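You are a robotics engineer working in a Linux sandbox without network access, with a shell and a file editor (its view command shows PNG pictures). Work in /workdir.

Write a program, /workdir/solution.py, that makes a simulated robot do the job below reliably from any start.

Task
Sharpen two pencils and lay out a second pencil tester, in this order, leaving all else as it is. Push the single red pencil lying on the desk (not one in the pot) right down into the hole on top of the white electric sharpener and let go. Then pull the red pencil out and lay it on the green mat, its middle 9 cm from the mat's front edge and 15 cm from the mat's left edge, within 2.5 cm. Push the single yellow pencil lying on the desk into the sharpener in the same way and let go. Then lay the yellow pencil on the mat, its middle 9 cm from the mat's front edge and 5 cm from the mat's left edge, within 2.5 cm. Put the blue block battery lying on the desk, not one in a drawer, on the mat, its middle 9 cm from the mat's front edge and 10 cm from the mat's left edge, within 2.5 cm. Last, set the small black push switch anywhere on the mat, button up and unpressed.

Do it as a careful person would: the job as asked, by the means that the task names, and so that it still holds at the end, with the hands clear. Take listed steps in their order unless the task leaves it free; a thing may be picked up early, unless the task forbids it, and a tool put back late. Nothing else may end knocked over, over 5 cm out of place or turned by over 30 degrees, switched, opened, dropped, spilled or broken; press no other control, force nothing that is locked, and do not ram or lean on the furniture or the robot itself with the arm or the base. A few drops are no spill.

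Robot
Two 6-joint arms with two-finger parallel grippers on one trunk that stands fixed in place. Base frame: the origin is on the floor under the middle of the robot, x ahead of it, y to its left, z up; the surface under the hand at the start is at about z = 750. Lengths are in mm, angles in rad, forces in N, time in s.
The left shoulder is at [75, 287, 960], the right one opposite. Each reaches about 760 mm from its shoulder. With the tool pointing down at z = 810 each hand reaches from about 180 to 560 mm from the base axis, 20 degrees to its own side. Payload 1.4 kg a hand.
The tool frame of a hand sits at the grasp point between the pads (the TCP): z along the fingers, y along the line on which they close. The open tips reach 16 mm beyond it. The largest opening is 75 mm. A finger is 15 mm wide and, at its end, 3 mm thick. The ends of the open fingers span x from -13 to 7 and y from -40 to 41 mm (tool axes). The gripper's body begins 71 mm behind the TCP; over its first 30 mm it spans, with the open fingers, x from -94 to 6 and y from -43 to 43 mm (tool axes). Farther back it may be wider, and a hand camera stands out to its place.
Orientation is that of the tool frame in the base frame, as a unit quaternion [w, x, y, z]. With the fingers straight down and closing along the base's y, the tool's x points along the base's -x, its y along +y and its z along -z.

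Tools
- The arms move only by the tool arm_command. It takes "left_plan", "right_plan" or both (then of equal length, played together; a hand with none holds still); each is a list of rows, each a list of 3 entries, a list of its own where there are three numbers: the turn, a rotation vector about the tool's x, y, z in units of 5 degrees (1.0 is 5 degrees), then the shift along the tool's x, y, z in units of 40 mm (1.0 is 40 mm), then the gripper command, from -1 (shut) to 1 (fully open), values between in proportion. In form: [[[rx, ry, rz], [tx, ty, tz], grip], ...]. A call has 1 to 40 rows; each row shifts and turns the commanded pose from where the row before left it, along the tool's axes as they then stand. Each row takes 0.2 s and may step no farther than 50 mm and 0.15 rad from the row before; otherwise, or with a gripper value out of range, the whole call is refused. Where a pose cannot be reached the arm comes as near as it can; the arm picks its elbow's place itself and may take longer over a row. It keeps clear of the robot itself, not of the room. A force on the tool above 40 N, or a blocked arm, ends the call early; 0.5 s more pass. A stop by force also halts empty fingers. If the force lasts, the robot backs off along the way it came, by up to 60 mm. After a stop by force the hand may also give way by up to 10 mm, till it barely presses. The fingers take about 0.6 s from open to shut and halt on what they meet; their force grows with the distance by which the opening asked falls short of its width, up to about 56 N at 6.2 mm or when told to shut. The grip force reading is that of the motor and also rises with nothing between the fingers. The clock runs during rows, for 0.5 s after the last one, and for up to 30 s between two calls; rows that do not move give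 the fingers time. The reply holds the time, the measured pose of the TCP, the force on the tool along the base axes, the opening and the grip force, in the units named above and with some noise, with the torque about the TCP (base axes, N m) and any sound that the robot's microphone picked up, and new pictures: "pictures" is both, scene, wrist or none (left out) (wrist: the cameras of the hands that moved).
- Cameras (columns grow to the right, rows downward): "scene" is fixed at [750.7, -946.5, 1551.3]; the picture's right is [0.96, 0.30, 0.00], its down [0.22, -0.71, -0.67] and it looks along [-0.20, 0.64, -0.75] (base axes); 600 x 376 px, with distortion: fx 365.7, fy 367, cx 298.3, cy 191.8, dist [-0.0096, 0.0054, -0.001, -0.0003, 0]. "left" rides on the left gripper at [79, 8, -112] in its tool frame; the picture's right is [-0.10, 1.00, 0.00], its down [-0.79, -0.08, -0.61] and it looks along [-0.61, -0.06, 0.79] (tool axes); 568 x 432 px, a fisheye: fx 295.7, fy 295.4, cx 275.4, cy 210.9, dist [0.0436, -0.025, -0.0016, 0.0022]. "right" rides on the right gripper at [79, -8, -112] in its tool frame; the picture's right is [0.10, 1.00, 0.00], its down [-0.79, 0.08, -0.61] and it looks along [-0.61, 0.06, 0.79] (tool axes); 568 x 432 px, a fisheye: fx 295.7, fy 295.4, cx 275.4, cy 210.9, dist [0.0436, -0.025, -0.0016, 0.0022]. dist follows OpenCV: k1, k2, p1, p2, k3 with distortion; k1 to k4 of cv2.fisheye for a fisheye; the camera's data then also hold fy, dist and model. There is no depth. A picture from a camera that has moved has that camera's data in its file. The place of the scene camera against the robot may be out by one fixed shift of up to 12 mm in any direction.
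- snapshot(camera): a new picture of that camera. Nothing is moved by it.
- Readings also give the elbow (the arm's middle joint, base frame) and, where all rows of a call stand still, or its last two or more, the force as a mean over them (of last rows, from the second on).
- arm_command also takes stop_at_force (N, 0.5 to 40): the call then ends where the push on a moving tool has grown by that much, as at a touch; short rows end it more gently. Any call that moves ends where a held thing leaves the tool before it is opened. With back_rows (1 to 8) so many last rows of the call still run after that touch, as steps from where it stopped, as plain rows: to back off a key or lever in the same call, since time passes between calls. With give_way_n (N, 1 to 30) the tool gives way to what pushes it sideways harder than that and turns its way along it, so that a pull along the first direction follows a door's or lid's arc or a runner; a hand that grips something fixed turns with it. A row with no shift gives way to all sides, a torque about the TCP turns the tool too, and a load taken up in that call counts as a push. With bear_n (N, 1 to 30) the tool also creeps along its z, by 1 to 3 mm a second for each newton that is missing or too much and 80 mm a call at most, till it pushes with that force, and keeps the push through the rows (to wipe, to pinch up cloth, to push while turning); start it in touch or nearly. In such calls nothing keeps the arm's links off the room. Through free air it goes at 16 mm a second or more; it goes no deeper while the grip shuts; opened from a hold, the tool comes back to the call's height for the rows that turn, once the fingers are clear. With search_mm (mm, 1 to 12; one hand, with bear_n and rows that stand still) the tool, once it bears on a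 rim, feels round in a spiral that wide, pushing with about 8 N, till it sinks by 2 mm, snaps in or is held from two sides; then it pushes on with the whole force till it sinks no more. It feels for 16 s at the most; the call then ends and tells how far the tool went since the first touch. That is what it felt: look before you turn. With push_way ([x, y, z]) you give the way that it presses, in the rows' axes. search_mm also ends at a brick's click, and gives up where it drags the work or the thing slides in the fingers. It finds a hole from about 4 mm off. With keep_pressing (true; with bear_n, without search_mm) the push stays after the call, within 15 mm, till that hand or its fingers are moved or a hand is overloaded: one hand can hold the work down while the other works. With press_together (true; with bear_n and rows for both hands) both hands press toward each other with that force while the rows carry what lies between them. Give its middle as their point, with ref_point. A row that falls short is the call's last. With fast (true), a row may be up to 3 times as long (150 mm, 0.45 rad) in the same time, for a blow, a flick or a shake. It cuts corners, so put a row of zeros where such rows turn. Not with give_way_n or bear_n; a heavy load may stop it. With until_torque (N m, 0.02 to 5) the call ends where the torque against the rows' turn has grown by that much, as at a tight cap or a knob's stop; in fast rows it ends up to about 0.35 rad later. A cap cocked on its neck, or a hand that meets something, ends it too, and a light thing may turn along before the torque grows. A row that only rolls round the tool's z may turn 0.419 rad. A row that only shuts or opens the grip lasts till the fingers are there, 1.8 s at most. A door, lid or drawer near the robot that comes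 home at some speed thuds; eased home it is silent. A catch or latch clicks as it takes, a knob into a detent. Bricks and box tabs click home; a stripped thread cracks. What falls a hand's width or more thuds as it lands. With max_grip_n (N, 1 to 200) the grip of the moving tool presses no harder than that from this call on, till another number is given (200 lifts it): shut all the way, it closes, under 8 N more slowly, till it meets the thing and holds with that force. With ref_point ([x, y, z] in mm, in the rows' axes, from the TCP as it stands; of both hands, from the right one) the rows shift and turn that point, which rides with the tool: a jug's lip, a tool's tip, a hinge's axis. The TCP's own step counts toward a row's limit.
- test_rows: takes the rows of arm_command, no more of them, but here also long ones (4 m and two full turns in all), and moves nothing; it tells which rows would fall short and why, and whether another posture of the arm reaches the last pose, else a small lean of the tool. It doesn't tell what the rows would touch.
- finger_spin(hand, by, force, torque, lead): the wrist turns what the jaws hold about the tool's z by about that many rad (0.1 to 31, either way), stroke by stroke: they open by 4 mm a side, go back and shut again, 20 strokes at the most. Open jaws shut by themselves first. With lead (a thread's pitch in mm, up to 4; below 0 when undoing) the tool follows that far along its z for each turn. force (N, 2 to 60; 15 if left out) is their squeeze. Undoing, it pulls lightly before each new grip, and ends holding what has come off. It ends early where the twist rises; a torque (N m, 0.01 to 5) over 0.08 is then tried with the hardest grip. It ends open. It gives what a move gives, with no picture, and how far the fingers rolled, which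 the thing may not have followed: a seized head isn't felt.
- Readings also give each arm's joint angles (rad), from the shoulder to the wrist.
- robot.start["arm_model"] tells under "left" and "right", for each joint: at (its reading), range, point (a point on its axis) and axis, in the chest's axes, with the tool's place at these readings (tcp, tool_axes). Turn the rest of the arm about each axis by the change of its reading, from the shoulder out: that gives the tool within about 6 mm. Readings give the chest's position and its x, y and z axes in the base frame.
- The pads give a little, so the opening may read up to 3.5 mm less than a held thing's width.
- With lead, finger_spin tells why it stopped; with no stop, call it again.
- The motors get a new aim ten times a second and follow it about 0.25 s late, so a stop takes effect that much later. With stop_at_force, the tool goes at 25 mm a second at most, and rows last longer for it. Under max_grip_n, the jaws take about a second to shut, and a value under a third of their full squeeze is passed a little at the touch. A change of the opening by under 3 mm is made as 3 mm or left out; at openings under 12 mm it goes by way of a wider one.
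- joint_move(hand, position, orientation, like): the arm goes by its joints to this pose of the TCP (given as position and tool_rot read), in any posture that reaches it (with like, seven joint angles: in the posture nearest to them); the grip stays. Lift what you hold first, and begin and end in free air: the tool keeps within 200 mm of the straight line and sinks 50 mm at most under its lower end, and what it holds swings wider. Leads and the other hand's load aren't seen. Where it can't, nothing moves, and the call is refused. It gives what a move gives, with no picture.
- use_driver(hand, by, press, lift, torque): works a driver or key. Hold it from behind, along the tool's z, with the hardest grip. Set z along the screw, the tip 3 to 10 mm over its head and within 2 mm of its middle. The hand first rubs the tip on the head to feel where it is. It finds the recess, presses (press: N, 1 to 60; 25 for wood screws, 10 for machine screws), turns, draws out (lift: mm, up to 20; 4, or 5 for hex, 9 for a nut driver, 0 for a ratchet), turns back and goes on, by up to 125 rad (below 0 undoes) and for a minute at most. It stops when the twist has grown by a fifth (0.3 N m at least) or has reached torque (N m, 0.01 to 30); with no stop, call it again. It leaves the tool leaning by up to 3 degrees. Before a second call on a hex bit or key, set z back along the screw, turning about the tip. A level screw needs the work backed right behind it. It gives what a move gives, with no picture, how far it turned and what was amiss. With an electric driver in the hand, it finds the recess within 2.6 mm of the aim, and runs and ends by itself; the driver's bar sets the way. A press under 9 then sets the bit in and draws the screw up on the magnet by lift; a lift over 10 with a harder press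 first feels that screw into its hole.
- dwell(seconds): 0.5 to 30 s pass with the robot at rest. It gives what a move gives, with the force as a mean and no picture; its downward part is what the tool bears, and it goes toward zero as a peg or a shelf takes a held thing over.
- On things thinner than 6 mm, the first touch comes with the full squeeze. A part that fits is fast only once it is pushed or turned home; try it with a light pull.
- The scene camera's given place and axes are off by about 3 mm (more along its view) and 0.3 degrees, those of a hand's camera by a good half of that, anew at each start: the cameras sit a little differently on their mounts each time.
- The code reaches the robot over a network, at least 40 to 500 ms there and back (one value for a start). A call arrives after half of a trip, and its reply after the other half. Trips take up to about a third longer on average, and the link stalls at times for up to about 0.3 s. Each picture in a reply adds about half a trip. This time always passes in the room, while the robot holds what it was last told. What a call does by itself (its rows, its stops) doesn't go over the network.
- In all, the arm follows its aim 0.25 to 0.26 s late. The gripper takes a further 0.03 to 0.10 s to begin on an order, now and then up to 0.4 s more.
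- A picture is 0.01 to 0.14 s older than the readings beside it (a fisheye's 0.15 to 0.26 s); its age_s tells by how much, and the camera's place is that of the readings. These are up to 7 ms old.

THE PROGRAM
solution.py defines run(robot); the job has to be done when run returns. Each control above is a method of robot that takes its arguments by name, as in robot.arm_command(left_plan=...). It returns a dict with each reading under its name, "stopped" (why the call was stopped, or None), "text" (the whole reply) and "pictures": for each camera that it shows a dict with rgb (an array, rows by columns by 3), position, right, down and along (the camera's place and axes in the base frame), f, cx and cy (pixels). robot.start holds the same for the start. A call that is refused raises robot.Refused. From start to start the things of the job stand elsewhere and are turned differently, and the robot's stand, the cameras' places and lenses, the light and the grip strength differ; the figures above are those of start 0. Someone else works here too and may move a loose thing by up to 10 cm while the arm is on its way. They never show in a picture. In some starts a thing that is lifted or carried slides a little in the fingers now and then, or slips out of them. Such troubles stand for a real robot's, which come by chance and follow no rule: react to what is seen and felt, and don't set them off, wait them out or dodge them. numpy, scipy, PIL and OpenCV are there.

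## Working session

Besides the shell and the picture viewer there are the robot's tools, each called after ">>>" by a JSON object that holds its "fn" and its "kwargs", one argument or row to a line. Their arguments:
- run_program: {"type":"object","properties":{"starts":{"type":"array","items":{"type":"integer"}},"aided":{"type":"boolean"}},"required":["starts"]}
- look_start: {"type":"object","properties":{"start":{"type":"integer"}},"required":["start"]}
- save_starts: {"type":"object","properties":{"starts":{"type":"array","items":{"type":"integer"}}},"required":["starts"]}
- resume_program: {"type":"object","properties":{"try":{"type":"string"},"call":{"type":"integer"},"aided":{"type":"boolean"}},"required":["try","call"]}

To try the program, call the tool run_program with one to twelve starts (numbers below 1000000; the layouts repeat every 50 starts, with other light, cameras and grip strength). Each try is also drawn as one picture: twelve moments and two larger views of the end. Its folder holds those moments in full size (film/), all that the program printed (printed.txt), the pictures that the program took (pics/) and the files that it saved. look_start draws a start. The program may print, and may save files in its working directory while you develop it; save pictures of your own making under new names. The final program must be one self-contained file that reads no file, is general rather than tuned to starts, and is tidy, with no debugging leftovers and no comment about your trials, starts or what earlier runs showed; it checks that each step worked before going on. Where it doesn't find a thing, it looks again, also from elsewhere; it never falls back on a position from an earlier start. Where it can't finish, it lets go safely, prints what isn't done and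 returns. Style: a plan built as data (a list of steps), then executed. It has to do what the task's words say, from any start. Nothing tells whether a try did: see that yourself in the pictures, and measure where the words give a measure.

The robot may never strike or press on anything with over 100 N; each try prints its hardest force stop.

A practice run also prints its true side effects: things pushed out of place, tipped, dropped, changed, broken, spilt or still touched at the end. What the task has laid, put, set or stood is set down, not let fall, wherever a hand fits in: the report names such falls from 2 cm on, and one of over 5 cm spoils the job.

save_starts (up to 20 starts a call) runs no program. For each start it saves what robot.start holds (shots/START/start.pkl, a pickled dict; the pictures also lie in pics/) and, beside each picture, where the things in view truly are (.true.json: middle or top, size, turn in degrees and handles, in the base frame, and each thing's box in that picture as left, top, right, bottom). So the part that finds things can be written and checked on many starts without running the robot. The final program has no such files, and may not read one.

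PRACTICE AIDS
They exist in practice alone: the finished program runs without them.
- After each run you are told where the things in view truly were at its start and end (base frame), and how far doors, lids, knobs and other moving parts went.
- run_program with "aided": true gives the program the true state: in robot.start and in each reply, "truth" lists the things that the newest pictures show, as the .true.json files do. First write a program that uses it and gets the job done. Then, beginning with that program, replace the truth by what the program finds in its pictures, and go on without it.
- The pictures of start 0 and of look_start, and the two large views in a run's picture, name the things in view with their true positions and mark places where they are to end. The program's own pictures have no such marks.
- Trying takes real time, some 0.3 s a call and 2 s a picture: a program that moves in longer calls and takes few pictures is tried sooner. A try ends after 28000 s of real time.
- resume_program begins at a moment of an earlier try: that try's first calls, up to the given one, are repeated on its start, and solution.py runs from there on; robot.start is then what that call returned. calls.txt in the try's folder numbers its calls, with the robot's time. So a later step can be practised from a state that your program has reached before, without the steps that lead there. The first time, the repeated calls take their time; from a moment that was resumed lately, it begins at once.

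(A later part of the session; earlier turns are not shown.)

```bash
cd /workdir && sed -n 1,420p solution.py
```

```text
"""Sharpen the red and the yellow pencil, then lay them, the battery and the push switch on the mat.

The mat's outline and grid show where the hands' cameras truly are, which corrects the arms' readings.
Each step of PLAN checks its result in pictures and is tried again from what it finds.
Lengths are in mm, angles in rad; a frame or pose is a 4 x 4 matrix in the base frame.
"""
import itertools
from typing import NamedTuple

import cv2
import numpy as np
from scipy import ndimage
from scipy.optimize import least_squares
from scipy.spatial.transform import Rotation

DESK_Z, MAT_Z = 750.0, 753.0
MAT_DEPTH, MAT_WIDTH, MAT_GRID, MAT_BORDER = 450.0, 600.0, 50.0, 10.0
HOLE_Z, HOLE_DEPTH = 847.0, 37.0
CONE = 15.0  # the bare end of a pencil
WOOD_TINT = np.array([0.18, 0.0, -0.32])
UP = np.array([0.0, 0.0, 1.0])


class Trouble(Exception):
    """A step did not work out."""


# ---------------------------------------------------------------- geometry

def unit(v):
    return v / (np.linalg.norm(v, axis=-1, keepdims=True) + 1e-12)


def turn(vector):
    return cv2.Rodrigues(np.asarray(vector, float))[0]


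def turn_of(matrix):
    return Rotation.from_matrix(matrix).as_rotvec()


def level(angle):
    """The level unit vector with this bearing."""
    return np.array([np.cos(angle), np.sin(angle), 0.0])


def bearing(v):
    return np.arctan2(v[1], v[0])


def wrap(angle):
    return (angle + np.pi) % (2 * np.pi) - np.pi


def pose(rotation, position):
    frame = np.eye(4)
    frame[:3, :3], frame[:3, 3] = rotation, position
    return frame


def apply(frame, points):
    return np.asarray(points, float) @ frame[:3, :3].T + frame[:3, 3]


def undo(frame, points):
    return (np.asarray(points, float) - frame[:3, 3]) @ frame[:3, :3]


def shifted(frame, by):
    return pose(frame[:3, :3], frame[:3, 3] + by)


def raised(frame, by):
    return shifted(frame, by * UP)


def turned(frame, vector):
    """A frame turned about its own axes."""
    return frame @ pose(turn(vector), 0)


def pose_with(rotation, tool_point, place):
    """The tool pose of this rotation that brings a point of the tool to a place."""
    return pose(rotation, place - rotation @ tool_point)


def frame_along(axis, toward, origin):
    """A frame with its x along an axis and its z as nearly as possible toward a direction."""
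    x = unit(axis)
    z = unit(toward - (toward @ x) * x)
    return pose(np.c_[x, np.cross(z, x), z], origin)


def between(a, b, part):
    return pose(a[:3, :3] @ turn(part * turn_of(a[:3, :3].T @ b[:3, :3])),
                a[:3, 3] + part * (b[:3, 3] - a[:3, 3]))


def difference(a, b):
    """Shift and turn from pose a to pose b, in base axes."""
    return b[:3, 3] - a[:3, 3], turn_of(b[:3, :3] @ a[:3, :3].T)


def box_distance(points, low, high):
    out = np.maximum(np.subtract(low, points), np.subtract(points, high))
    return np.linalg.norm(np.maximum(out, 0), axis=-1) + np.minimum(out.max(-1), 0)


# ---------------------------------------------------------------- pictures

def sample(image, pixels):
    return ndimage.map_coordinates(image, [pixels[..., 1], pixels[..., 0]], order=1, mode="nearest")


def hsv_of(rgb):
    """Hue in degrees, saturation and value from 0 to 1."""
    return cv2.split(cv2.cvtColor(rgb.astype(np.float32) / 255, cv2.COLOR_RGB2HSV))


class View:
    """A picture with its lens and the best known pose of its camera."""

    def __init__(self, picture):
        self.rgb = np.ascontiguousarray(picture["rgb"])
        self.fisheye = picture.get("model") == "fisheye"
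        self.focal = np.array([picture["f"], picture.get("fy", picture["f"])])
        self.centre = np.array([picture["cx"], picture["cy"]])
        self.dist = np.array(picture.get("dist", np.zeros(5)), float)
        u, _, vt = np.linalg.svd(np.array([picture["right"], picture["down"], picture["along"]]).T)
        self.pose = pose(u @ vt, picture["position"])
        hue, sat, val = hsv_of(self.rgb)
        wood = self.rgb[(hue > 12) & (hue < 55) & (sat > 0.15) & (val > 0.25)]
        self.cast = np.log(np.median(wood, axis=0) + 8) - WOOD_TINT if len(wood) > 2000 else np.full(3, 4.7)

    def _stretch(self, square):
        """The lens's radial factor at a squared angle (fisheye) or squared tangent."""
        terms = self.dist[::-1] if self.fisheye else self.dist[[4, 1, 0]]
        return np.polyval([*terms, 1.0], square)

    def own_rays(self, pixels):
        flat = (np.asarray(pixels, float) - self.centre) / self.focal
        seen = np.linalg.norm(flat, axis=-1, keepdims=True) + 1e-9
        true = seen
        for _ in range(5):
            true = seen / self._stretch(true ** 2)
        angle = true if self.fisheye else np.arctan(true)
        return np.concatenate([flat / seen * np.sin(angle), np.cos(angle)], axis=-1)

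    def project(self, points):
        own = undo(self.pose, points)
        side = np.linalg.norm(own[..., :2], axis=-1, keepdims=True) + 1e-9
        angle = np.minimum(np.arctan2(side, own[..., 2:]), 1.4 if self.fisheye else 1.1)
        true = angle if self.fisheye else np.tan(angle)
        return own[..., :2] / side * true * self._stretch(true ** 2) * self.focal + self.centre

    def colours(self, points):
        """The picture's colours at a grid of points, black outside it."""
        pixels = self.project(points).astype(np.float32)
        return cv2.remap(self.rgb, pixels, None, cv2.INTER_LINEAR).astype(np.float32)

    def log_colours(self, points):
        """The same as logarithms, balanced so that the desk's wood has its usual tint."""
        return np.log(self.colours(points) + 8) - self.cast


# ---------------------------------------------------------------- the mat

def mat_marks(view):
    """Pixels and normals of the mat's outline against the wood, and of its yellow grid lines."""
    hue, sat, val = hsv_of(cv2.GaussianBlur(view.rgb, (0, 0), 0.8))
    green = ((hue > 95) & (hue < 185) & (sat > 0.45) & (val > 0.14)).astype(np.uint8)
    green = cv2.morphologyEx(green, cv2.MORPH_CLOSE, np.ones((3, 3), np.uint8))
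    green = cv2.morphologyEx(green, cv2.MORPH_OPEN, np.ones((5, 5), np.uint8))
    outlines = [c[:, 0] for c in cv2.findContours(green, cv2.RETR_EXTERNAL, cv2.CHAIN_APPROX_NONE)[0]
                if cv2.contourArea(c) > 300]
    if not outlines:
        return None
    r, g, b = cv2.split(view.rgb.astype(np.float32))

    edge = np.vstack(outlines)[::2].astype(float)
    slope = np.gradient(cv2.GaussianBlur(green.astype(np.float32), (0, 0), 2.5))
    outward = -unit(np.stack([sample(slope[1], edge), sample(slope[0], edge)], axis=1))
    wood = ((hue > 12) & (hue < 55) & (sat > 0.15) & (val > 0.17)).astype(np.float32)
    keep = np.all([sample(wood, edge + k * outward) > 0.9 for k in (4, 6, 8)], axis=0)
    keep &= np.all((edge > 4) & (edge < np.array(green.shape[::-1]) - 5), axis=1)
    edge, outward = edge[keep], outward[keep]
    across = edge[:, None] + outward[:, None] * np.arange(-4, 4.1, 0.5)[:, None]
    profile = sample(cv2.GaussianBlur(g - r, (0, 0), 0.6), across)
    inside = (profile - profile[:, -1:]) / (profile[:, :3].mean(1, keepdims=True) - profile[:, -1:] + 1e-6)
    edge += outward * (np.clip(inside, 0, 1).sum(1, keepdims=True) / 2 - 4.25)

    yellow = (r - b) / (cv2.GaussianBlur(g, (0, 0), 3) + 10)
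    dx, dy, xx, yy, xy = (ndimage.gaussian_filter(yellow, 1.3, order=order)
                          for order in ((0, 1), (1, 0), (0, 2), (2, 0), (1, 1)))
    ridge = np.hypot((xx - yy) / 2, xy) - (xx + yy) / 2
    angle = np.arctan2(*(cv2.GaussianBlur(m * ridge, (0, 0), 2.5) for m in (-2 * xy, yy - xx))) / 2
    offset = (dx * np.cos(angle) + dy * np.sin(angle)) / (ridge + 1e-9)
    inner = cv2.erode(green, np.ones((9, 9), np.uint8)) > 0
    rows, cols = np.nonzero(inner & (abs(offset) < 0.55) & (ridge > 0.008))
    best = np.argsort(-ridge[rows, cols])[:3000]
    rows, cols = rows[best], cols[best]
    normal = np.stack([np.cos(angle[rows, cols]), np.sin(angle[rows, cols])], axis=1)
    return edge, outward, np.stack([cols, rows], axis=1) + normal * offset[rows, cols, None], normal


class LineMarks:
    """Bits of straight lines on the mat, as rays and planes of sight in the camera's axes."""

    def __init__(self, view, pixels, normals):
        self.rays = view.own_rays(pixels)
        self.planes = unit(np.cross(self.rays, view.own_rays(pixels + normals @ [[0, 1], [-1, 0]])))
        self.focal, self.index = view.focal[0], np.arange(len(pixels))
        self.axis = self.line = self.used = None

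    def match(self, camera, nearest_line, reach, skew):
        """Pair each mark with the nearest line of the mat, for a camera pose in the mat's frame."""
        planes, rays = self.planes @ camera[:3, :3].T, self.rays @ camera[:3, :3].T
        self.axis = (abs(planes[:, 0]) < abs(planes[:, 1])).astype(int)
        at = camera[self.axis, 3] + rays[self.index, self.axis] * camera[2, 3] / np.maximum(-rays[:, 2], 0.05)
        self.line = nearest_line(at, self.axis)
        self.used = (abs(at - self.line) < reach) & (abs(planes[self.index, 1 - self.axis]) < skew)

    def skews(self, camera):
        return (self.planes @ camera[:3, :3].T)[self.index, 1 - self.axis][self.used]

    def gaps(self, camera):
        rays, away = self.rays @ camera[:3, :3].T, self.line - camera[self.axis, 3]
        gap = (rays[self.index, self.axis] * camera[2, 3] + rays[:, 2] * away) / np.hypot(camera[2, 3], away)
        return self.focal * gap[self.used]

    def support(self, camera, pixels):
        """How many marks fit lines of the one and of the other direction."""
        return np.bincount(self.axis[self.used][abs(self.gaps(camera)) < pixels], minlength=2)


def nearest_edge(at, axis):
    span = np.array([MAT_DEPTH, -MAT_WIDTH])[axis]
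    return np.where(at / span > 0.5, span, 0.0)


def nearest_grid_line(at, axis):
    first = np.array([MAT_BORDER, -MAT_BORDER])[axis]
    return first + MAT_GRID * np.round((at - first) / MAT_GRID)


def damped(residuals, scale):
    return 0.5 * np.sign(residuals) * np.sqrt(np.log1p((residuals / scale) ** 2))


def fit_to_mat(view, mat, rough):
    """The camera's pose as the mat's outline and grid give it, or None where too little of them shows.

    The mat's frame has its origin at the front left corner, x toward the back and y to the left.
    A rough first guess needs two edges in view, since the grid alone repeats.
    """
    marks = mat_marks(view)
    if marks is None or len(marks[2]) < 200:
        return None
    edges, grid = LineMarks(view, *marks[:2]), LineMarks(view, *marks[2:])
    guess, spread = np.linalg.inv(mat) @ view.pose, np.repeat([14, 0.07] if rough else [4, 0.02], 3)

    def camera(x):
        return pose(turn(x[3:]) @ guess[:3, :3], guess[:3, 3] + x[:3])

    def misfit(x, scale, by_direction):
        at = camera(x)
        lines = damped(grid.skews(at), 0.05) if by_direction else damped(grid.gaps(at), scale)
        return np.r_[damped(edges.gaps(at), scale), lines, x / spread]

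    x = np.zeros(6)
    stages = [(8, True, 70), (3, True, 20), (3, False, 20), (1.5, False, 20), (0.7, False, 10)]
    for scale, by_direction, reach in stages if rough else stages[1:]:
        edges.match(camera(x), nearest_edge, reach, 0.25)
        grid.match(camera(x), nearest_grid_line, MAT_GRID, 0.25 if by_direction else 0.12)
        fit = least_squares(misfit, x, x_scale=spread, max_nfev=15, args=(scale, by_direction))
        x = fit.x
    doubt = np.sqrt(np.diag(np.linalg.inv(fit.jac.T @ fit.jac)))
    lines = grid.support(camera(x), 1.0)
    sound = lines.min() > 60 and lines.sum() > 0.55 * grid.used.sum() and np.all(abs(x) < 3.5 * spread)
    if not sound or (rough and edges.support(camera(x), 1.5).min() < 12):
        return None
    return mat @ camera(x), doubt


def ground_grid(frame, xs, ys):
    """Points of a frame's own plane; rows run along its x, columns along its y."""
    x, y = np.meshgrid(xs, ys, indexing="ij")
    return apply(frame, np.stack([x, y, np.zeros_like(x)], axis=-1))


def find_mat(view):
    """The mat's frame: the rectangle that covers the most green and the least wood, or None."""
    cell = 4.0
    span = np.arange(-700, 701, cell)
    hue, sat, val = hsv_of(view.colours(ground_grid(pose(np.eye(3), [550, 0, MAT_Z]), span, span)))
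    green = (hue > 95) & (hue < 185) & (sat > 0.4) & (val > 0.14)
    wood = (hue > 12) & (hue < 55) & (sat > 0.15) & (val > 0.17)
    votes = (green - 1.0 * wood - 0.02).astype(np.float32)
    size, middle = (round(MAT_WIDTH / cell), round(MAT_DEPTH / cell)), (len(span) - 1) / 2

    def best_at(angle):
        twist = cv2.getRotationMatrix2D((middle, middle), -np.degrees(angle), 1)
        score = cv2.blur(cv2.warpAffine(votes, twist, votes.shape), size, borderType=cv2.BORDER_CONSTANT)
        row, col = np.unravel_index(score.argmax(), score.shape)
        return score[row, col], angle, np.array([span[row], span[col], 0]) - [cell / 2, cell / 2, 0]

    angle = max((best_at(a) for a in np.radians(np.arange(-90, 90, 3))), key=lambda b: b[0])[1]
    score, angle, at = max((best_at(angle + a) for a in np.radians(np.arange(-3, 3, 0.25))), key=lambda b: b[0])
    if score < 0.4:
        return None
    centre = turn(UP * angle) @ at + [550, 0, MAT_Z]
    angle += np.pi * (level(angle) @ centre < 0)
    return pose_with(turn(UP * angle), np.array([MAT_DEPTH / 2, -MAT_WIDTH / 2, 0]), centre)


# ---------------------------------------------------------------- finding things

def ramp(values, low, high):
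    return np.clip((values - low) / (high - low), 0, 1).astype(np.float32)


def shades(view, points, cell):
    """How much each point of a grid looks like a paint, like bare desk or mat, and so on, from 0 to 1."""
    logs = view.log_colours(points)
    r, g, b = logs.transpose(2, 0, 1)
    light = logs.max(axis=2)
    around = cv2.medianBlur(np.uint8(np.clip(50 * light + 180, 0, 255)), 2 * int(30 / cell) + 1) / 50 - 3.6
    dark, grey = ramp(around - light, 0.2, 0.55), ramp(np.hypot(r - g, g - b), 0.28, 0.16)
    cool = grey * ramp(r - b, 0.2, 0.08)
    wood = ramp(np.hypot(r - g - WOOD_TINT[0], g - b + WOOD_TINT[2]), 0.34, 0.22) * (1 - cool)
    green = ramp(g - r, 0.3, 0.5) * ramp(b - g, 0.1, 0.0)
    shown = ramp(light, -0.9, -0.6) * (1 - grey * ramp(light, 0.3, 0.1))
    red = ramp(r - 2 * g + b, 0.1, 0.35) * ramp(r - g, 0.2, 0.35) * ramp(g - b, -0.3, -0.15)
    glare = 0.35 * np.clip(light - around, 0, 0.5)
    yellow = ramp(np.minimum(r, g) - b + glare, 0.47, 0.62) * ramp(r - g, 0.55, 0.4) * ramp(r - g, -0.1, 0.0)
    return {"red": red, "not red": (1 - red) * shown, "yellow": yellow, "not yellow": (1 - yellow) * shown,
            "blue": ramp(b - np.maximum(r, g), 0.12, 0.3), "dark": dark, "white": grey * ramp(light, -0.4, -0.1),
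            "bright": cool * ramp(light - around, -0.3, 0.0), "bare": np.maximum(wood, green) * (1 - dark)}


def block(length, width, hollow=(-1, -1)):
    """A rectangle round the origin, less a smaller one, as a test on points."""
    return lambda x, y: ((abs(x) <= length / 2) & (abs(y) <= width / 2)
                         & ((abs(x) > hollow[0] / 2) | (abs(y) > hollow[1] / 2)))


def ring(inner, outer):
    return lambda x, y: (np.hypot(x, y) >= inner) & (np.hypot(x, y) <= outer)


class Thing:
    """A thing's size and its look: shades, where they are to be at a level over its foot, and their weights."""

    def __init__(self, name, size, level, look, enough, pencil=False):
        self.name, self.level, self.look, self.enough, self.pencil = name, level, look, enough, pencil
        self.length, self.width, self.height = size
        self.tip = np.array([self.length / 2, 0, 0])

    def blunt_half(self):
        """The same pencil, known only by the part that stands out of the sharpener."""
        look = [(shade, lambda x, y, region=region: region(x, y) & (x < 20), weight)
                for shade, region, weight in self.look]
        return Thing(self.name, (self.length, self.width, self.height), self.level, look, self.enough, True)


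def pencil(paint, length):
    bar, halo = block(length - CONE, 6), block(length - CONE + 16, 20, (length - CONE, 11))
    look = [(paint, bar, 1), (paint, halo, -1), ("not " + paint, bar, -0.5)]
    return Thing(paint + " pencil", (length, 7, 7), 3.5, look, 0.4, pencil=True)


FACE, BODY, TABS = block(45, 25), block(17, 11), block(30, 4.5, (21, 9))
ROUND_FACE, ROUND_BODY = block(62, 40, (50, 30)), block(44, 30, (35, 20))
RED, YELLOW = pencil("red", 138), pencil("yellow", 150)
BATTERY = Thing("block battery", (49, 26, 17), 17, [
    ("blue", FACE, 1.3), ("bright", FACE, 0.6), ("bare", FACE, -0.7),
    ("blue", ROUND_FACE, -2), ("bright", ROUND_FACE, -0.6)], 0.66)
SWITCH = Thing("push switch", (31, 13, 6), 3, [
    ("dark", BODY, 0.25), ("bare", BODY, -0.5), ("bright", TABS, 0.35), ("bare", TABS, -0.2),
    ("bare", ROUND_BODY, 0.45), ("bright", ROUND_BODY, -0.5)], 0.73)
HOLE = Thing("sharpener's hole", (40, 40, 0), HOLE_Z - DESK_Z, [
    ("dark", ring(0, 9.5), 0.4), ("white", ring(0, 9.5), -0.6), ("white", ring(10.5, 16), 0.4),
    ("white", ring(16, 28), 0.3), ("dark", ring(10.5, 16), -0.6)], 0.65)


def match(view, thing, plane, reach, cell, angles):
    """The score and frame of the best fit of a thing's look on a plane, within reach of its origin."""
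    inner, edge = int(reach / cell), int((thing.length / 2 + 9) / cell)
    span = cell * np.arange(-inner - edge, inner + edge + 1)
    layers = shades(view, ground_grid(plane, span, span), cell)
    layers = {name: cv2.GaussianBlur(layers[name], (0, 0), 1 / cell) for name, _, _ in thing.look}
    x, y = cell * np.mgrid[-edge:edge + 1, -edge:edge + 1]
    best = -np.inf, None
    for angle in angles:
        own = x * np.cos(angle) + y * np.sin(angle), y * np.cos(angle) - x * np.sin(angle)
        score = 0
        for name, region, weight in thing.look:
            inside = np.float32(region(*own))
            score += weight / inside.sum() * cv2.matchTemplate(layers[name], inside, cv2.TM_CCORR)
        row, col = np.unravel_index(score.argmax(), score.shape)
        if score[row, col] > best[0]:
            best = score[row, col], plane @ pose(turn(UP * angle), [span[row + edge], span[col + edge], 0])
    return best


def locate(view, thing, plane, reach, spread=np.pi / 2):
    """Search coarsely, then finely; gives the score and the frame of the thing's look."""
    step, turns = 8 / thing.length, thing is not HOLE
    count = turns * round(spread / step)
    score, frame = match(view, thing, plane, reach, 2.0, step * np.arange(-count, count + 1))
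    if score > thing.enough / 3:
        if np.abs(undo(plane, frame[:3, 3])).max() > reach - 3:
            frame = match(view, thing, frame, 0.7 * thing.length, 2.0, step * np.arange(-turns, turns + 1))[1]
        score, frame = match(view, thing, frame, 5, 0.5, 0.15 * step * np.arange(-5 * turns, 5 * turns + 1))
    return score, frame


def cone_evidence(view, thing, frame):
    """Above zero where the bare cone lies at the paint's +x end, below zero where it lies at the other."""
    contrast = []
```

```bash
cd /workdir && sed -n 420,900p solution.py
```

```text
    contrast = []
    for way in (1, -1):
        along = way * ((thing.length - CONE) / 2 + np.arange(3, 8, 0.5))
        logs = view.log_colours(ground_grid(frame, along, np.arange(-9, 9.1, 0.5))).mean(axis=0)
        middle, sides = logs[15:22].mean(axis=0), np.array([logs[:7].mean(axis=0), logs[-7:].mean(axis=0)])
        # Anything pale stands out more against the green mat than the cone does against wood.
        green = max(0, np.mean(sides[:, 1] - sides[:, 0]))
        contrast.append(np.clip((middle - sides)[:, [0, 2]].mean(axis=1).min() / (1 + 2 * green), 0, 0.3))
    return contrast[0] - contrast[1]


def triangulate(views, thing, expected, sides=2):
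    """The frame of a pencil in the air as pictures from so many sides give it, or None."""
    painted = np.outer([-thing.length / 2, thing.length / 2 - CONE], [1, 0, 0])
    for reach, spread in ((36, 0.5), (10, 0.12)):
        ends, axis = apply(expected, painted), expected[:3, 0]
        middle, normals = ends.mean(axis=0), []
        rows = [np.r_[-axis, axis, thing.length - CONE], *(0.02 * np.c_[np.eye(6), ends.ravel()])]
        for view in views:
            eye = view.pose[:3, 3]
            score, seen = locate(view, thing, frame_along(axis, eye - middle, middle), reach, spread)
            if score > 0.25:
                ray = unit(seen[:3, 3] - eye)
                normal = unit(np.cross(ray, seen[:3, 0]))
                along = 0.15 * np.cross(normal, ray)
                rows += [score * np.r_[normal, 0, 0, 0, normal @ eye], score * np.r_[0, 0, 0, normal, normal @ eye],
                         score * np.r_[along, along, 2 * along @ eye]]
                normals.append(normal)
        if len(normals) < sides or np.linalg.svd(normals)[1][sides - 1] < 0.25:
            return None
        rows = np.array(rows)
        blunt, sharp = np.linalg.lstsq(rows[:, :6], rows[:, 6], rcond=None)[0].reshape(2, 3)
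        expected = frame_along(sharp - blunt, expected[:3, 2], (blunt + sharp + CONE * unit(sharp - blunt)) / 2)
    return expected


# ---------------------------------------------------------------- the arms

FINGERTIP = np.array([0.0, 0.0, 16.0])
FULL_OPENING = 75.0
DOWN = turn([0, np.pi, 0])
FRICTION_LAG = np.radians([0.22, 0.45, 0.35, 0.3, 0.3, 0.15])

# How far the real arm may differ from its readings: joint zeros, base shift and turn,
# tool shift and turn, link lengths, and the sag of the three pitch joints.
ERROR_SPREAD = np.r_[[0.06] * 6, [14.0, 14.0, 7.0], [0.015] * 3, [1.2] * 3, [0.004] * 3, [1.5] * 3, [0.01] * 3]


class Arm:
    """One arm: its kinematics, what pictures have taught about its errors, and its moves."""

    def __init__(self, robot, side, readings):
        self.robot, self.side, self.readings = robot, side, readings
        model, real = robot.start["arm_model"][side], [0, 1, 3, 4, 5, 6]
        chest = np.array(robot.start["chest position"])
        points, q = np.array(model["point"])[real] + chest, np.array(model["at"])[real]
        self.range, self.sign = np.array(model["range"])[real], model["axis"][0][2]
        self.base = np.r_[points[0, :2], points[1, 2]]
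        heading = turn(UP * self.sign * q[0])
        flat = (points - self.base) @ heading
        hand = np.array([np.sin(q[1:4].sum()), 0, np.cos(q[1:4].sum())])
        upper, fore = flat[2] - flat[1], flat[3] - flat[2]
        self.shoulder, self.bend = flat[1, 0], q[1] + q[2] - np.arctan2(fore[0], fore[2])
        self.links = np.array([np.linalg.norm(upper), np.linalg.norm(fore), (flat[4] - flat[3]) @ hand])
        wrist = self.base + heading @ (flat[3] + self.links[2] * hand)
        self.tool = np.array(model["tool_axes"]) @ (model["tcp"] + chest - wrist)

        self.home = self.inverse(pose(DOWN, [250, np.sign(self.base[1]) * 340, 1010]))
        self.mount = np.linalg.inv(self.read_pose()) @ View(robot.start["pictures"][side]).pose
        self.errors, self.sightings = np.zeros(len(ERROR_SPREAD)), []
        self.aim, self.opening, self.load = self.joints(), self.width(), ()

    # -- readings

    def read_pose(self):
        w, x, y, z = self.readings[self.side + "_tool_rot"]
        return pose(Rotation.from_quat([x, y, z, w]).as_matrix(), self.readings[self.side + "_position"])

    def joints(self):
        q = self.inverse(self.read_pose())
        read = np.array(self.readings[self.side + "_joint angles"])[[0, 1, 3, 4, 5, 6]]
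        return read if q is None or abs(q - read).max() > 0.01 else q

    def width(self):
        return self.readings[self.side + "_gripper_width"]

    # -- kinematics

    def chain(self, q, stretch=0.0):
        """Shoulder, elbow, wrist pitch and wrist centre, and the tool's pose."""
        pitch = np.array([q[1], q[1] + q[2] - self.bend, q[1] + q[2] + q[3]])
        out = level(self.sign * q[0])
        links = (self.links + stretch)[:, None] * (np.outer(np.sin(pitch), out) + np.outer(np.cos(pitch), UP))
        points = self.base + np.cumsum([self.shoulder * out, *links], axis=0)
        rotation = (turn(UP * self.sign * q[0]) @ turn([0, pitch[2], 0])
                    @ turn([self.sign * (q[4] - np.pi / 2), 0, 0]) @ turn(UP * self.sign * q[5]))
        return points, pose(rotation, points[3] + rotation @ self.tool)

    def inverse(self, tool):
        wrist = apply(tool, -self.tool) - self.base
        heading = bearing(wrist)
        m = turn(-UP * heading) @ tool[:3, :3]
        pitch = np.arctan2(m[0, 2], m[2, 2])
        upper, fore, hand = self.links
        out = np.hypot(*wrist[:2]) - self.shoulder - hand * np.sin(pitch)
        up = wrist[2] - hand * np.cos(pitch)
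        cosine = (out ** 2 + up ** 2 - upper ** 2 - fore ** 2) / (2 * upper * fore)
        if abs(cosine) > 1:
            return None
        elbow = np.arccos(cosine)
        lift = np.arctan2(out, up) - np.arctan2(fore * np.sin(elbow), upper + fore * cosine)
        return np.array([self.sign * heading, lift, elbow + self.bend, wrap(pitch - lift - elbow - self.bend),
                         np.pi / 2 - self.sign * np.arcsin(np.clip(m[1, 2], -1, 1)),
                         self.sign * np.arctan2(m[1, 0], m[1, 1])])

    def slack(self, q):
        """The angle left to the nearest joint limit or to a straight elbow."""
        if q is None:
            return -1.0
        return min((q - self.range[:, 0]).min(), (self.range[:, 1] - q).min(), q[2] - self.bend - 0.25)

    def true_pose(self, q=None, errors=None):
        q, e = self.joints() if q is None else q, self.errors if errors is None else errors
        reach = np.sin([q[1], q[1] + q[2] - self.bend, q[1] + q[2] + q[3]])
        load = np.array([[0.5, 0.35, 0.15], [0, 0.7, 0.3], [0, 0, 1]]) @ reach
        tool = self.chain(q + e[:6] + np.r_[0, e[21:] * load, 0, 0], e[18:21])[1]
        base = pose_with(turn(e[9:12]), self.base, self.base + e[6:9])
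        return base @ tool @ pose(turn(e[15:18]), e[12:15])

    def rough_joints(self, tool):
        q = self.inverse(shifted(tool, -self.errors[6:9]))
        return None if q is None else q - self.errors[:6]

    def joints_for(self, tool):
        """The joint readings at which the tool truly has this pose, or None."""
        q = self.rough_joints(tool)
        q = self.joints() if q is None else q
        for _ in range(5):
            shift, twist = difference(self.true_pose(q), tool)
            if np.linalg.norm(shift) + 300 * np.linalg.norm(twist) < 0.15:
                break
            nominal = self.chain(q)[1]
            q = self.inverse(pose(turn(twist) @ nominal[:3, :3], nominal[:3, 3] + shift))
            if q is None:
                return None
        return q

    def learn(self, camera, doubt):
        """Fit the arm's errors to all camera poses that the mat has given."""
        now = self.joints()
        self.sightings = [old for old in self.sightings if abs(old[0] - now).max() > 0.12][-20:]
        self.sightings.append((now, camera, np.hypot(doubt, np.repeat([0.7, 0.002], 3))))

        def misfit(errors):
            gaps = [np.concatenate(difference(self.true_pose(q, errors) @ self.mount, seen)) / sigma
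                    for q, seen, sigma in self.sightings]
            return np.r_[np.ravel(gaps), errors / ERROR_SPREAD]

        self.errors = least_squares(misfit, self.errors, x_scale=ERROR_SPREAD, loss="soft_l1", f_scale=2.0,
                                    max_nfev=8).x

    # -- moves

    def play(self, aims, step=30.0, rest=1):
        """Send the aim through these joint vectors."""
        poses = [self.chain(self.aim)[1]]
        for a, b in zip([self.aim, *aims], aims):
            for count in range(1, 200):
                part = [self.chain(q)[1] for q in np.linspace(a, b, count + 1)]
                gaps = [difference(*pair) for pair in zip(part, part[1:])]
                if all(np.linalg.norm(s) <= step and np.linalg.norm(t) <= 0.12 for s, t in gaps):
                    break
            poses += part[1:]
        poses += poses[-1:] * rest
        grip = float(np.clip(2 * self.opening / FULL_OPENING - 1, -1, 1))
        rows = [[(turn_of(a[:3, :3].T @ b[:3, :3]) / np.radians(5)).tolist(),
                 (undo(a, b[:3, 3]) / 40).tolist(), grip] for a, b in zip(poses, poses[1:])]
        for first in range(0, len(rows), 40):
            reply = self.robot.arm_command(**{self.side + "_plan": rows[first:first + 40]})
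            self.readings.update(reply)
            if reply["stopped"] or "out of reach" in reply["text"]:
                self.retake_aim()
                raise Trouble(f"the {self.side} arm was stopped: {reply['stopped'] or 'out of reach'}")
        self.aim = np.array(aims[-1]) if aims else self.aim

    def retake_aim(self):
        """After a stop the commanded pose is unknown: set it to the pose that the arm is in."""
        self.aim = self.joints()
        try:
            self.readings.update(self.robot.joint_move(
                hand=self.side, position=list(self.readings[self.side + "_position"]),
                orientation=list(self.readings[self.side + "_tool_rot"]),
                like=list(self.readings[self.side + "_joint angles"])))
        except self.robot.Refused as refusal:
            print("The aim was not set anew:", refusal)

    def set_opening(self, opening):
        self.opening = opening
        self.play([], rest=2)

    def relax(self):
        """Stop pressing on whatever the tool touches."""
        self.play([self.joints()], rest=0)

    def follow(self, path, step=30.0):
        """Move the joints along a path, leading each by what its friction holds back."""
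        now = self.joints()
        lead, aims = self.aim - now, []
        for a, b in zip([now, *path], path):
            way = np.sign(b - a)
            ahead = way * np.clip(way * lead, FRICTION_LAG, 4 * FRICTION_LAG)
            lead = np.where(abs(b - a) > 0.0012, ahead, 0.8 * lead)
            aims.append(np.clip(b + lead, self.range[:, 0] + 0.01, self.range[:, 1] - 0.01))
        self.play(aims, step)

    def glide(self, goal, step=20.0):
        """Move the tool in a straight line."""
        start = self.true_pose()
        shift, twist = difference(start, goal)
        count = int(max(np.linalg.norm(shift) / step, np.linalg.norm(twist) / 0.1)) + 1
        path = [self.joints_for(between(start, goal, (k + 1) / count)) for k in range(count)]
        if any(self.slack(q) < 0 for q in path):
            raise Trouble("a pose is out of reach")
        self.follow(path, step + 10)

    def settle(self, goal, point=FINGERTIP, within=(1.0, 1.0, 1.5), tries=6):
        """Correct the pose until a point of the tool is as near to its place as asked, axis by axis."""
        for _ in range(tries):
            now = self.true_pose()
            miss = apply(goal, point) - apply(now, point)
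            if np.all(abs(miss) < within) and np.linalg.norm(difference(now, goal)[1]) < 0.02:
                return
            self.glide(goal)

    def press_down(self, goal, overshoots=(3, 6, 9)):
        """Go gently down to a pose and on until the tool sinks no more; gives its height over the pose."""
        height = np.inf
        for beyond in overshoots:
            self.glide(raised(goal, -beyond), step=5)
            before, height = height, self.true_pose()[2, 3] - goal[2, 3]
            if before - height < 1.2:
                break
        self.relax()
        return height


# ---------------------------------------------------------------- room to move

# Balls (x, y, z, radius) that cover a finger, y counted from its pad, and the rest of the hand.
FINGER_BALLS = np.array([[2, 0, 9, 8], [-5, -4, -9, 17], [-15, -6, -33, 29], [-3, 16, -55, 16],
                         [-46, 2, -56, 26], [-87, 15, -62, 15]], float)
HAND_BALLS = np.array([[-71, 22, -84, 26], [-71, -22, -84, 26], [-18, 20, -86, 24], [-18, -20, -86, 24],
                       [-44, 0, -125, 42], [40, 0, -114, 15], [84, 0, -121, 24]], float)
BEAM = ([-80, -425, 790], [162, 425, 860])
MAST_PLACE, MAST_RADIUS = np.array([-45.0, 0.0]), 45.0
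# In the mat's frame: the back of the desk with cabinet and lamp, and the glassware on the left.
KEEP_OUT = [([235, -2000, -100], [2000, 2000, 2000]), ([-120, 465, -100], [2000, 2000, 200])]
SAFE_SLACK = 0.1


def arm_balls(arm, q, opening, load, errors):
    """Balls over the hand, its load and the wrist, and balls over the two long links."""
    shoulder, elbow, pitch, wrist = arm.chain(q + errors[:6])[0] + errors[6:9]
    tool = arm.true_pose(q, errors)
    fingers = (FINGER_BALLS + [0, opening / 2, 0, 0])[:, None] * [[1, 1, 1, 1], [1, -1, 1, 1]]
    hand = np.vstack([*fingers, HAND_BALLS, *load])
    outward = unit(np.cross(wrist - pitch, level(arm.sign * q[0] + np.pi / 2)))
    joints = [[*wrist, 45], [*(wrist + 55 * outward), 40], [*pitch, 48]]
    links = [[*(a + part * (b - a)), 48] for a, b in ((shoulder, elbow), (elbow, pitch))
             for part in (0, 0.25, 0.5, 0.75)]
    return np.vstack([np.c_[apply(tool, hand[:, :3]), hand[:, 3]], joints]), np.array(links)


def ball_gap(a, b):
    return (np.linalg.norm(a[:, None, :3] - b[None, :, :3], axis=2) - a[:, None, 3] - b[None, :, 3]).min()


def sight_gap(eye, target, balls):
    """How far the balls stay from a line of sight."""
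    return ball_gap(np.c_[np.linspace(eye, target + 30 * unit(eye - target), 14), np.zeros(14)], balls)


def beam_gap(arm, start, end):
    """How far a line, as this arm's camera places it, stays from the beam that carries the arms."""
    return box_distance(np.linspace(start, end, 30) - arm.errors[6:9], *BEAM).min()


class Room:
    """What an arm has to keep clear of, and ways round it."""

    def __init__(self, mat, arms):
        self.mat, self.arms, self.places = mat, arms, {}
        self.hole = self.standing = None
        self.troubled = []
        self.dice = np.random.default_rng(0)

    def other(self, arm):
        return next(a for a in self.arms if a is not arm)

    def ground(self, point):
        """The height of the mat or desk under a point."""
        x, y, _ = undo(self.mat, point)
        return MAT_Z if 0 < x < MAT_DEPTH and -MAT_WIDTH < y < 0 else DESK_Z

    def beam_front(self):
        """The x of the beam's front, as the cameras place it."""
        return BEAM[1][0] + np.mean([arm.errors[6] for arm in self.arms])

    def balls_of(self, arm):
        """Balls over an arm and what it holds, and over a pencil that stands in the sharpener."""
        balls = [*arm_balls(arm, arm.joints(), arm.opening, arm.load, arm.errors)]
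        if self.standing:
            axis = -self.places[self.standing][:3, 0] if self.standing in self.places else UP
            balls.append(np.c_[self.hole + np.outer(np.arange(10, 120, 20), axis), np.zeros(6)])
        return np.vstack(balls)

    def clearances(self, arm, q, opening, load=(), others=None, floor=None):
        """The gaps between the arm and each other thing; with no floor, fingers may come down to the desk."""
        hand, links = arm_balls(arm, q, opening, load, arm.errors)
        at, radius = hand[:, :3], hand[:, 3]
        gaps = [box_distance(undo(self.mat, at), *box) for box in KEEP_OUT]
        # The robot guards its body by its readings, so the hand has to clear it by those as well.
        for own in (at - arm.errors[6:9], arm_balls(arm, q, opening, load, 0 * arm.errors)[0][:, :3]):
            gaps += [box_distance(own, *BEAM), np.linalg.norm(own[:, :2] - MAST_PLACE, axis=1) - MAST_RADIUS]
        if self.hole is None:
            gaps.append(at[:, 2] - HOLE_Z)
        else:
            out = np.linalg.norm(at[:, :2] - self.hole[:2], axis=1)
            gaps += [box_distance(np.c_[out, at[:, 2]], [-99, 0], [58, HOLE_Z - 40]),
                     box_distance(np.c_[out, at[:, 2]], [-99, 0], [20, HOLE_Z - 16]) - 16]
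        low = at[:, 2] - radius - floor if floor else (at[:, 2] - radius - MAT_Z - 20)[6:]
        apart = np.inf if others is None else ball_gap(np.vstack([hand, links]), others) - 15
        return np.r_[(gaps - radius).min(axis=1), ball_gap(hand[:-3], links[:4]), apart, low.min()]

    def way(self, arm, goal):
        """Joint vectors that lead to the goal through free air, or None."""
        others, start = self.balls_of(self.other(arm)), arm.joints()

        def gaps(q):
            return self.clearances(arm, q, arm.opening, arm.load, others, MAT_Z + 35)

        def free(a, b):
            steps = np.linspace(a, b, int(abs(b - a).max() / 0.08) + 3)[1:]
            return all(np.all(gaps(q) > needed) for q in self.dice.permutation(steps))

        needed = np.minimum(np.minimum(gaps(start), gaps(goal)) - 1.5, 12)
        if gaps(goal)[:-1].min() < 0:
            return None
        if free(start, goal):
            return [goal]
        for spread in np.linspace(0.1, 0.8, 250):
            via = (start + goal) / 2 + spread * self.dice.normal(size=6)
            if arm.slack(via) > SAFE_SLACK and gaps(via).min() > 15 and free(start, via) and free(via, goal):
                return [via, goal]
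        return None

    def viewpoints(self, arm, target, distance, elevation):
        """Bearings and postures from which the hand's camera sees the target above its fingers, the best first."""
        found, now, others = [], arm.joints(), self.balls_of(self.other(arm))
        for side, up, far, roll in itertools.product(
                np.radians(np.arange(0, 360, 15)), np.radians(elevation + np.array([-12, 0, 15])),
                distance * np.array([1, 1.25, 1.55, 1.9]), np.radians(np.arange(0, 360, 45))):
            back = np.cos(up) * level(side) + np.sin(up) * UP
            under = unit(np.cross(back, np.cross(level(side), UP)))
            rotation = np.c_[under, np.cross(-back, under), -back] @ turn(UP * roll) @ turn([0, 0.3, 0])
            eye = target + far * back
            q = arm.rough_joints(pose_with(rotation, arm.mount[:3, 3], eye))
            if arm.slack(q) > 2 * SAFE_SLACK:
                cost = 2 * far / distance + abs(up - np.radians(elevation)) + 0.15 * abs(q - now).max()
                found.append((cost + 0.5 * max(0, 0.5 - arm.slack(q)), side, eye, q))
        for _, side, eye, q in sorted(found, key=lambda entry: entry[0]):
            if (sight_gap(eye, target, others) > 8 and beam_gap(arm, eye, target) > 12
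                    and self.clearances(arm, q, FULL_OPENING, (), others, MAT_Z + 50).min() > 15):
                yield side, q


# ---------------------------------------------------------------- choosing a grip

LIFT, BACK_OFF, PLAY = 75.0, 35.0, 14.0
AWAY_FROM_BEAM = np.array([75.0, 0.0, 0.0])
# How far from its point a pencil may be held, and what that costs.
PENCIL_HOLDS = [(80, 0.0), (68, 0.25), (95, 0.3), (112, 0.65), (45, 8.0), (128, 8.0), (24, 9.0)]


class Grip(NamedTuple):
    """An arm's hold on a thing (the tool's pose in the thing's frame), and the frame that it is taken from."""
    thing: Thing
    arm: Arm
    hold: np.ndarray
    source: np.ndarray


def upright(place):
    return place[2, 0] < -0.7


def backed(tool, by):
    return shifted(tool, -by * tool[:3, 2])


def resting(tool, opening, ground):
    """The tool's pose, raised as far as the corners of its fingertips need to stay above the ground."""
    corners = [FINGERTIP + [x, y * (opening / 2 + 3), 0] for x in (-6, 6) for y in (-1, 1)]
    return raised(tool, max(0, ground - apply(tool, corners)[:, 2].min()))


def straightened(place):
    """The frame of a pencil in the sharpener, set upright about the middle of its barrel in the bore."""
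    pivot = np.array([(HOLE_Z - (HOLE_DEPTH - CONE) / 2 - place[2, 3]) / place[2, 0], 0, 0])
    return pose_with(frame_along(-UP, place[:3, 2], 0)[:3, :3], pivot, apply(place, pivot))


def postures(place, hold):
    """The tool's pose at a place, and the poses by which it comes and goes."""
    tool = place @ hold
    if upright(place):
        straight = straightened(place) @ hold
        return [tool, raised(straight, LIFT), backed(tool, BACK_OFF), raised(straight, LIFT / 2)]
    return [backed(tool, part * LIFT) for part in (0, 1, 1 / 3, 2 / 3)]


def holds(thing, depth):
    """Ways to hold a thing across its width with the fingertips so far past its middle, and their costs."""
    alongs = [(cost, thing.length / 2 - far) for far, cost in PENCIL_HOLDS] if thing.pencil else [(0.0, 0.0)]
    for (cost, along), flip, tilt in itertools.product(alongs, (0, np.pi), np.radians(np.arange(-32, 33, 8))):
        rotation = turn([0, -tilt, 0]) @ turn(UP * flip) @ DOWN
        yield cost + 2 * abs(tilt), pose_with(rotation, FINGERTIP, np.array([along, 0, -depth]))


def leaning(frame, cost, steps):
    """A lying thing's frame, and the same rolled by up to so many small steps, with their costs."""
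    return [(cost + 0.85 * abs(k), turned(frame, [0.12 * k, 0, 0])) for k in range(-steps, steps + 1)]


def loosely(thing, frame):
    """Frames near enough to a lying thing's own for the closing fingers to set it right."""
    return [place for k in range(-2, 3)
            for place in leaning(turned(frame, UP * k * 8 / thing.length), 1.5 * abs(k), 2)]


def all_round(frame):
    """A pencil's frame in every roll about its axis."""
    return [(0.0, turned(frame, [roll, 0, 0])) for roll in np.radians(np.arange(0, 360, 10))]


def crowding(room, thing, place, hold):
    """The cost of a thing and the open fingers round it coming near the other things that lie about."""
    half = (thing.width + PLAY) / 2
    fingers = [[x, way * (half + thick), z] for way in (1, -1) for x in (-8, 0, 8)
               for thick, z in ((0, 16), (3, 16), (5, 8), (8, -2))]
    points = np.vstack([apply(place @ hold, fingers), apply(place, np.linspace(-thing.tip, thing.tip, 20))])
    gap = np.inf
    for other, frame in room.places.items():
        if other not in (thing, HOLE):
            corner = np.array([other.length, other.width, other.height]) / 2
            gap = min(gap, box_distance(undo(frame, points), -corner, corner).min())
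    return 0.8 * max(0, 4 - gap)


def ill_luck(room, arm, tool):
    """The cost of a pose near those that have led to trouble before."""
    gaps = [difference(tool, old) for other, old in room.troubled if other is arm]
    count = sum(np.linalg.norm(shift) < 20 and np.linalg.norm(twist) < 0.13 for shift, twist in gaps)
    return 0.8 * count if count < 3 else np.inf


def within_reach(arm, hold, places):
    """The places that an arm can reach with this hold, the easiest first."""
    found = []
    for cost, place in places:
        if arm.slack(arm.rough_joints(place @ hold)) > SAFE_SLACK:
            slack = min(arm.slack(arm.rough_joints(tool)) for tool in postures(place, hold)[:3])
            if slack > SAFE_SLACK:
                across = upright(place) * max(0, 0.6 + np.sign(arm.base[1]) * (place @ hold)[1, 2])
                found.append((cost + 4 * max(0, 0.5 - slack) + 2 * across, place))
    return sorted(found, key=lambda entry: entry[0])


def best_place(room, thing, arm, hold, places):
    """Of places within reach, the cost and frame of the best one at which the hand has room."""
    best = np.inf, None
```

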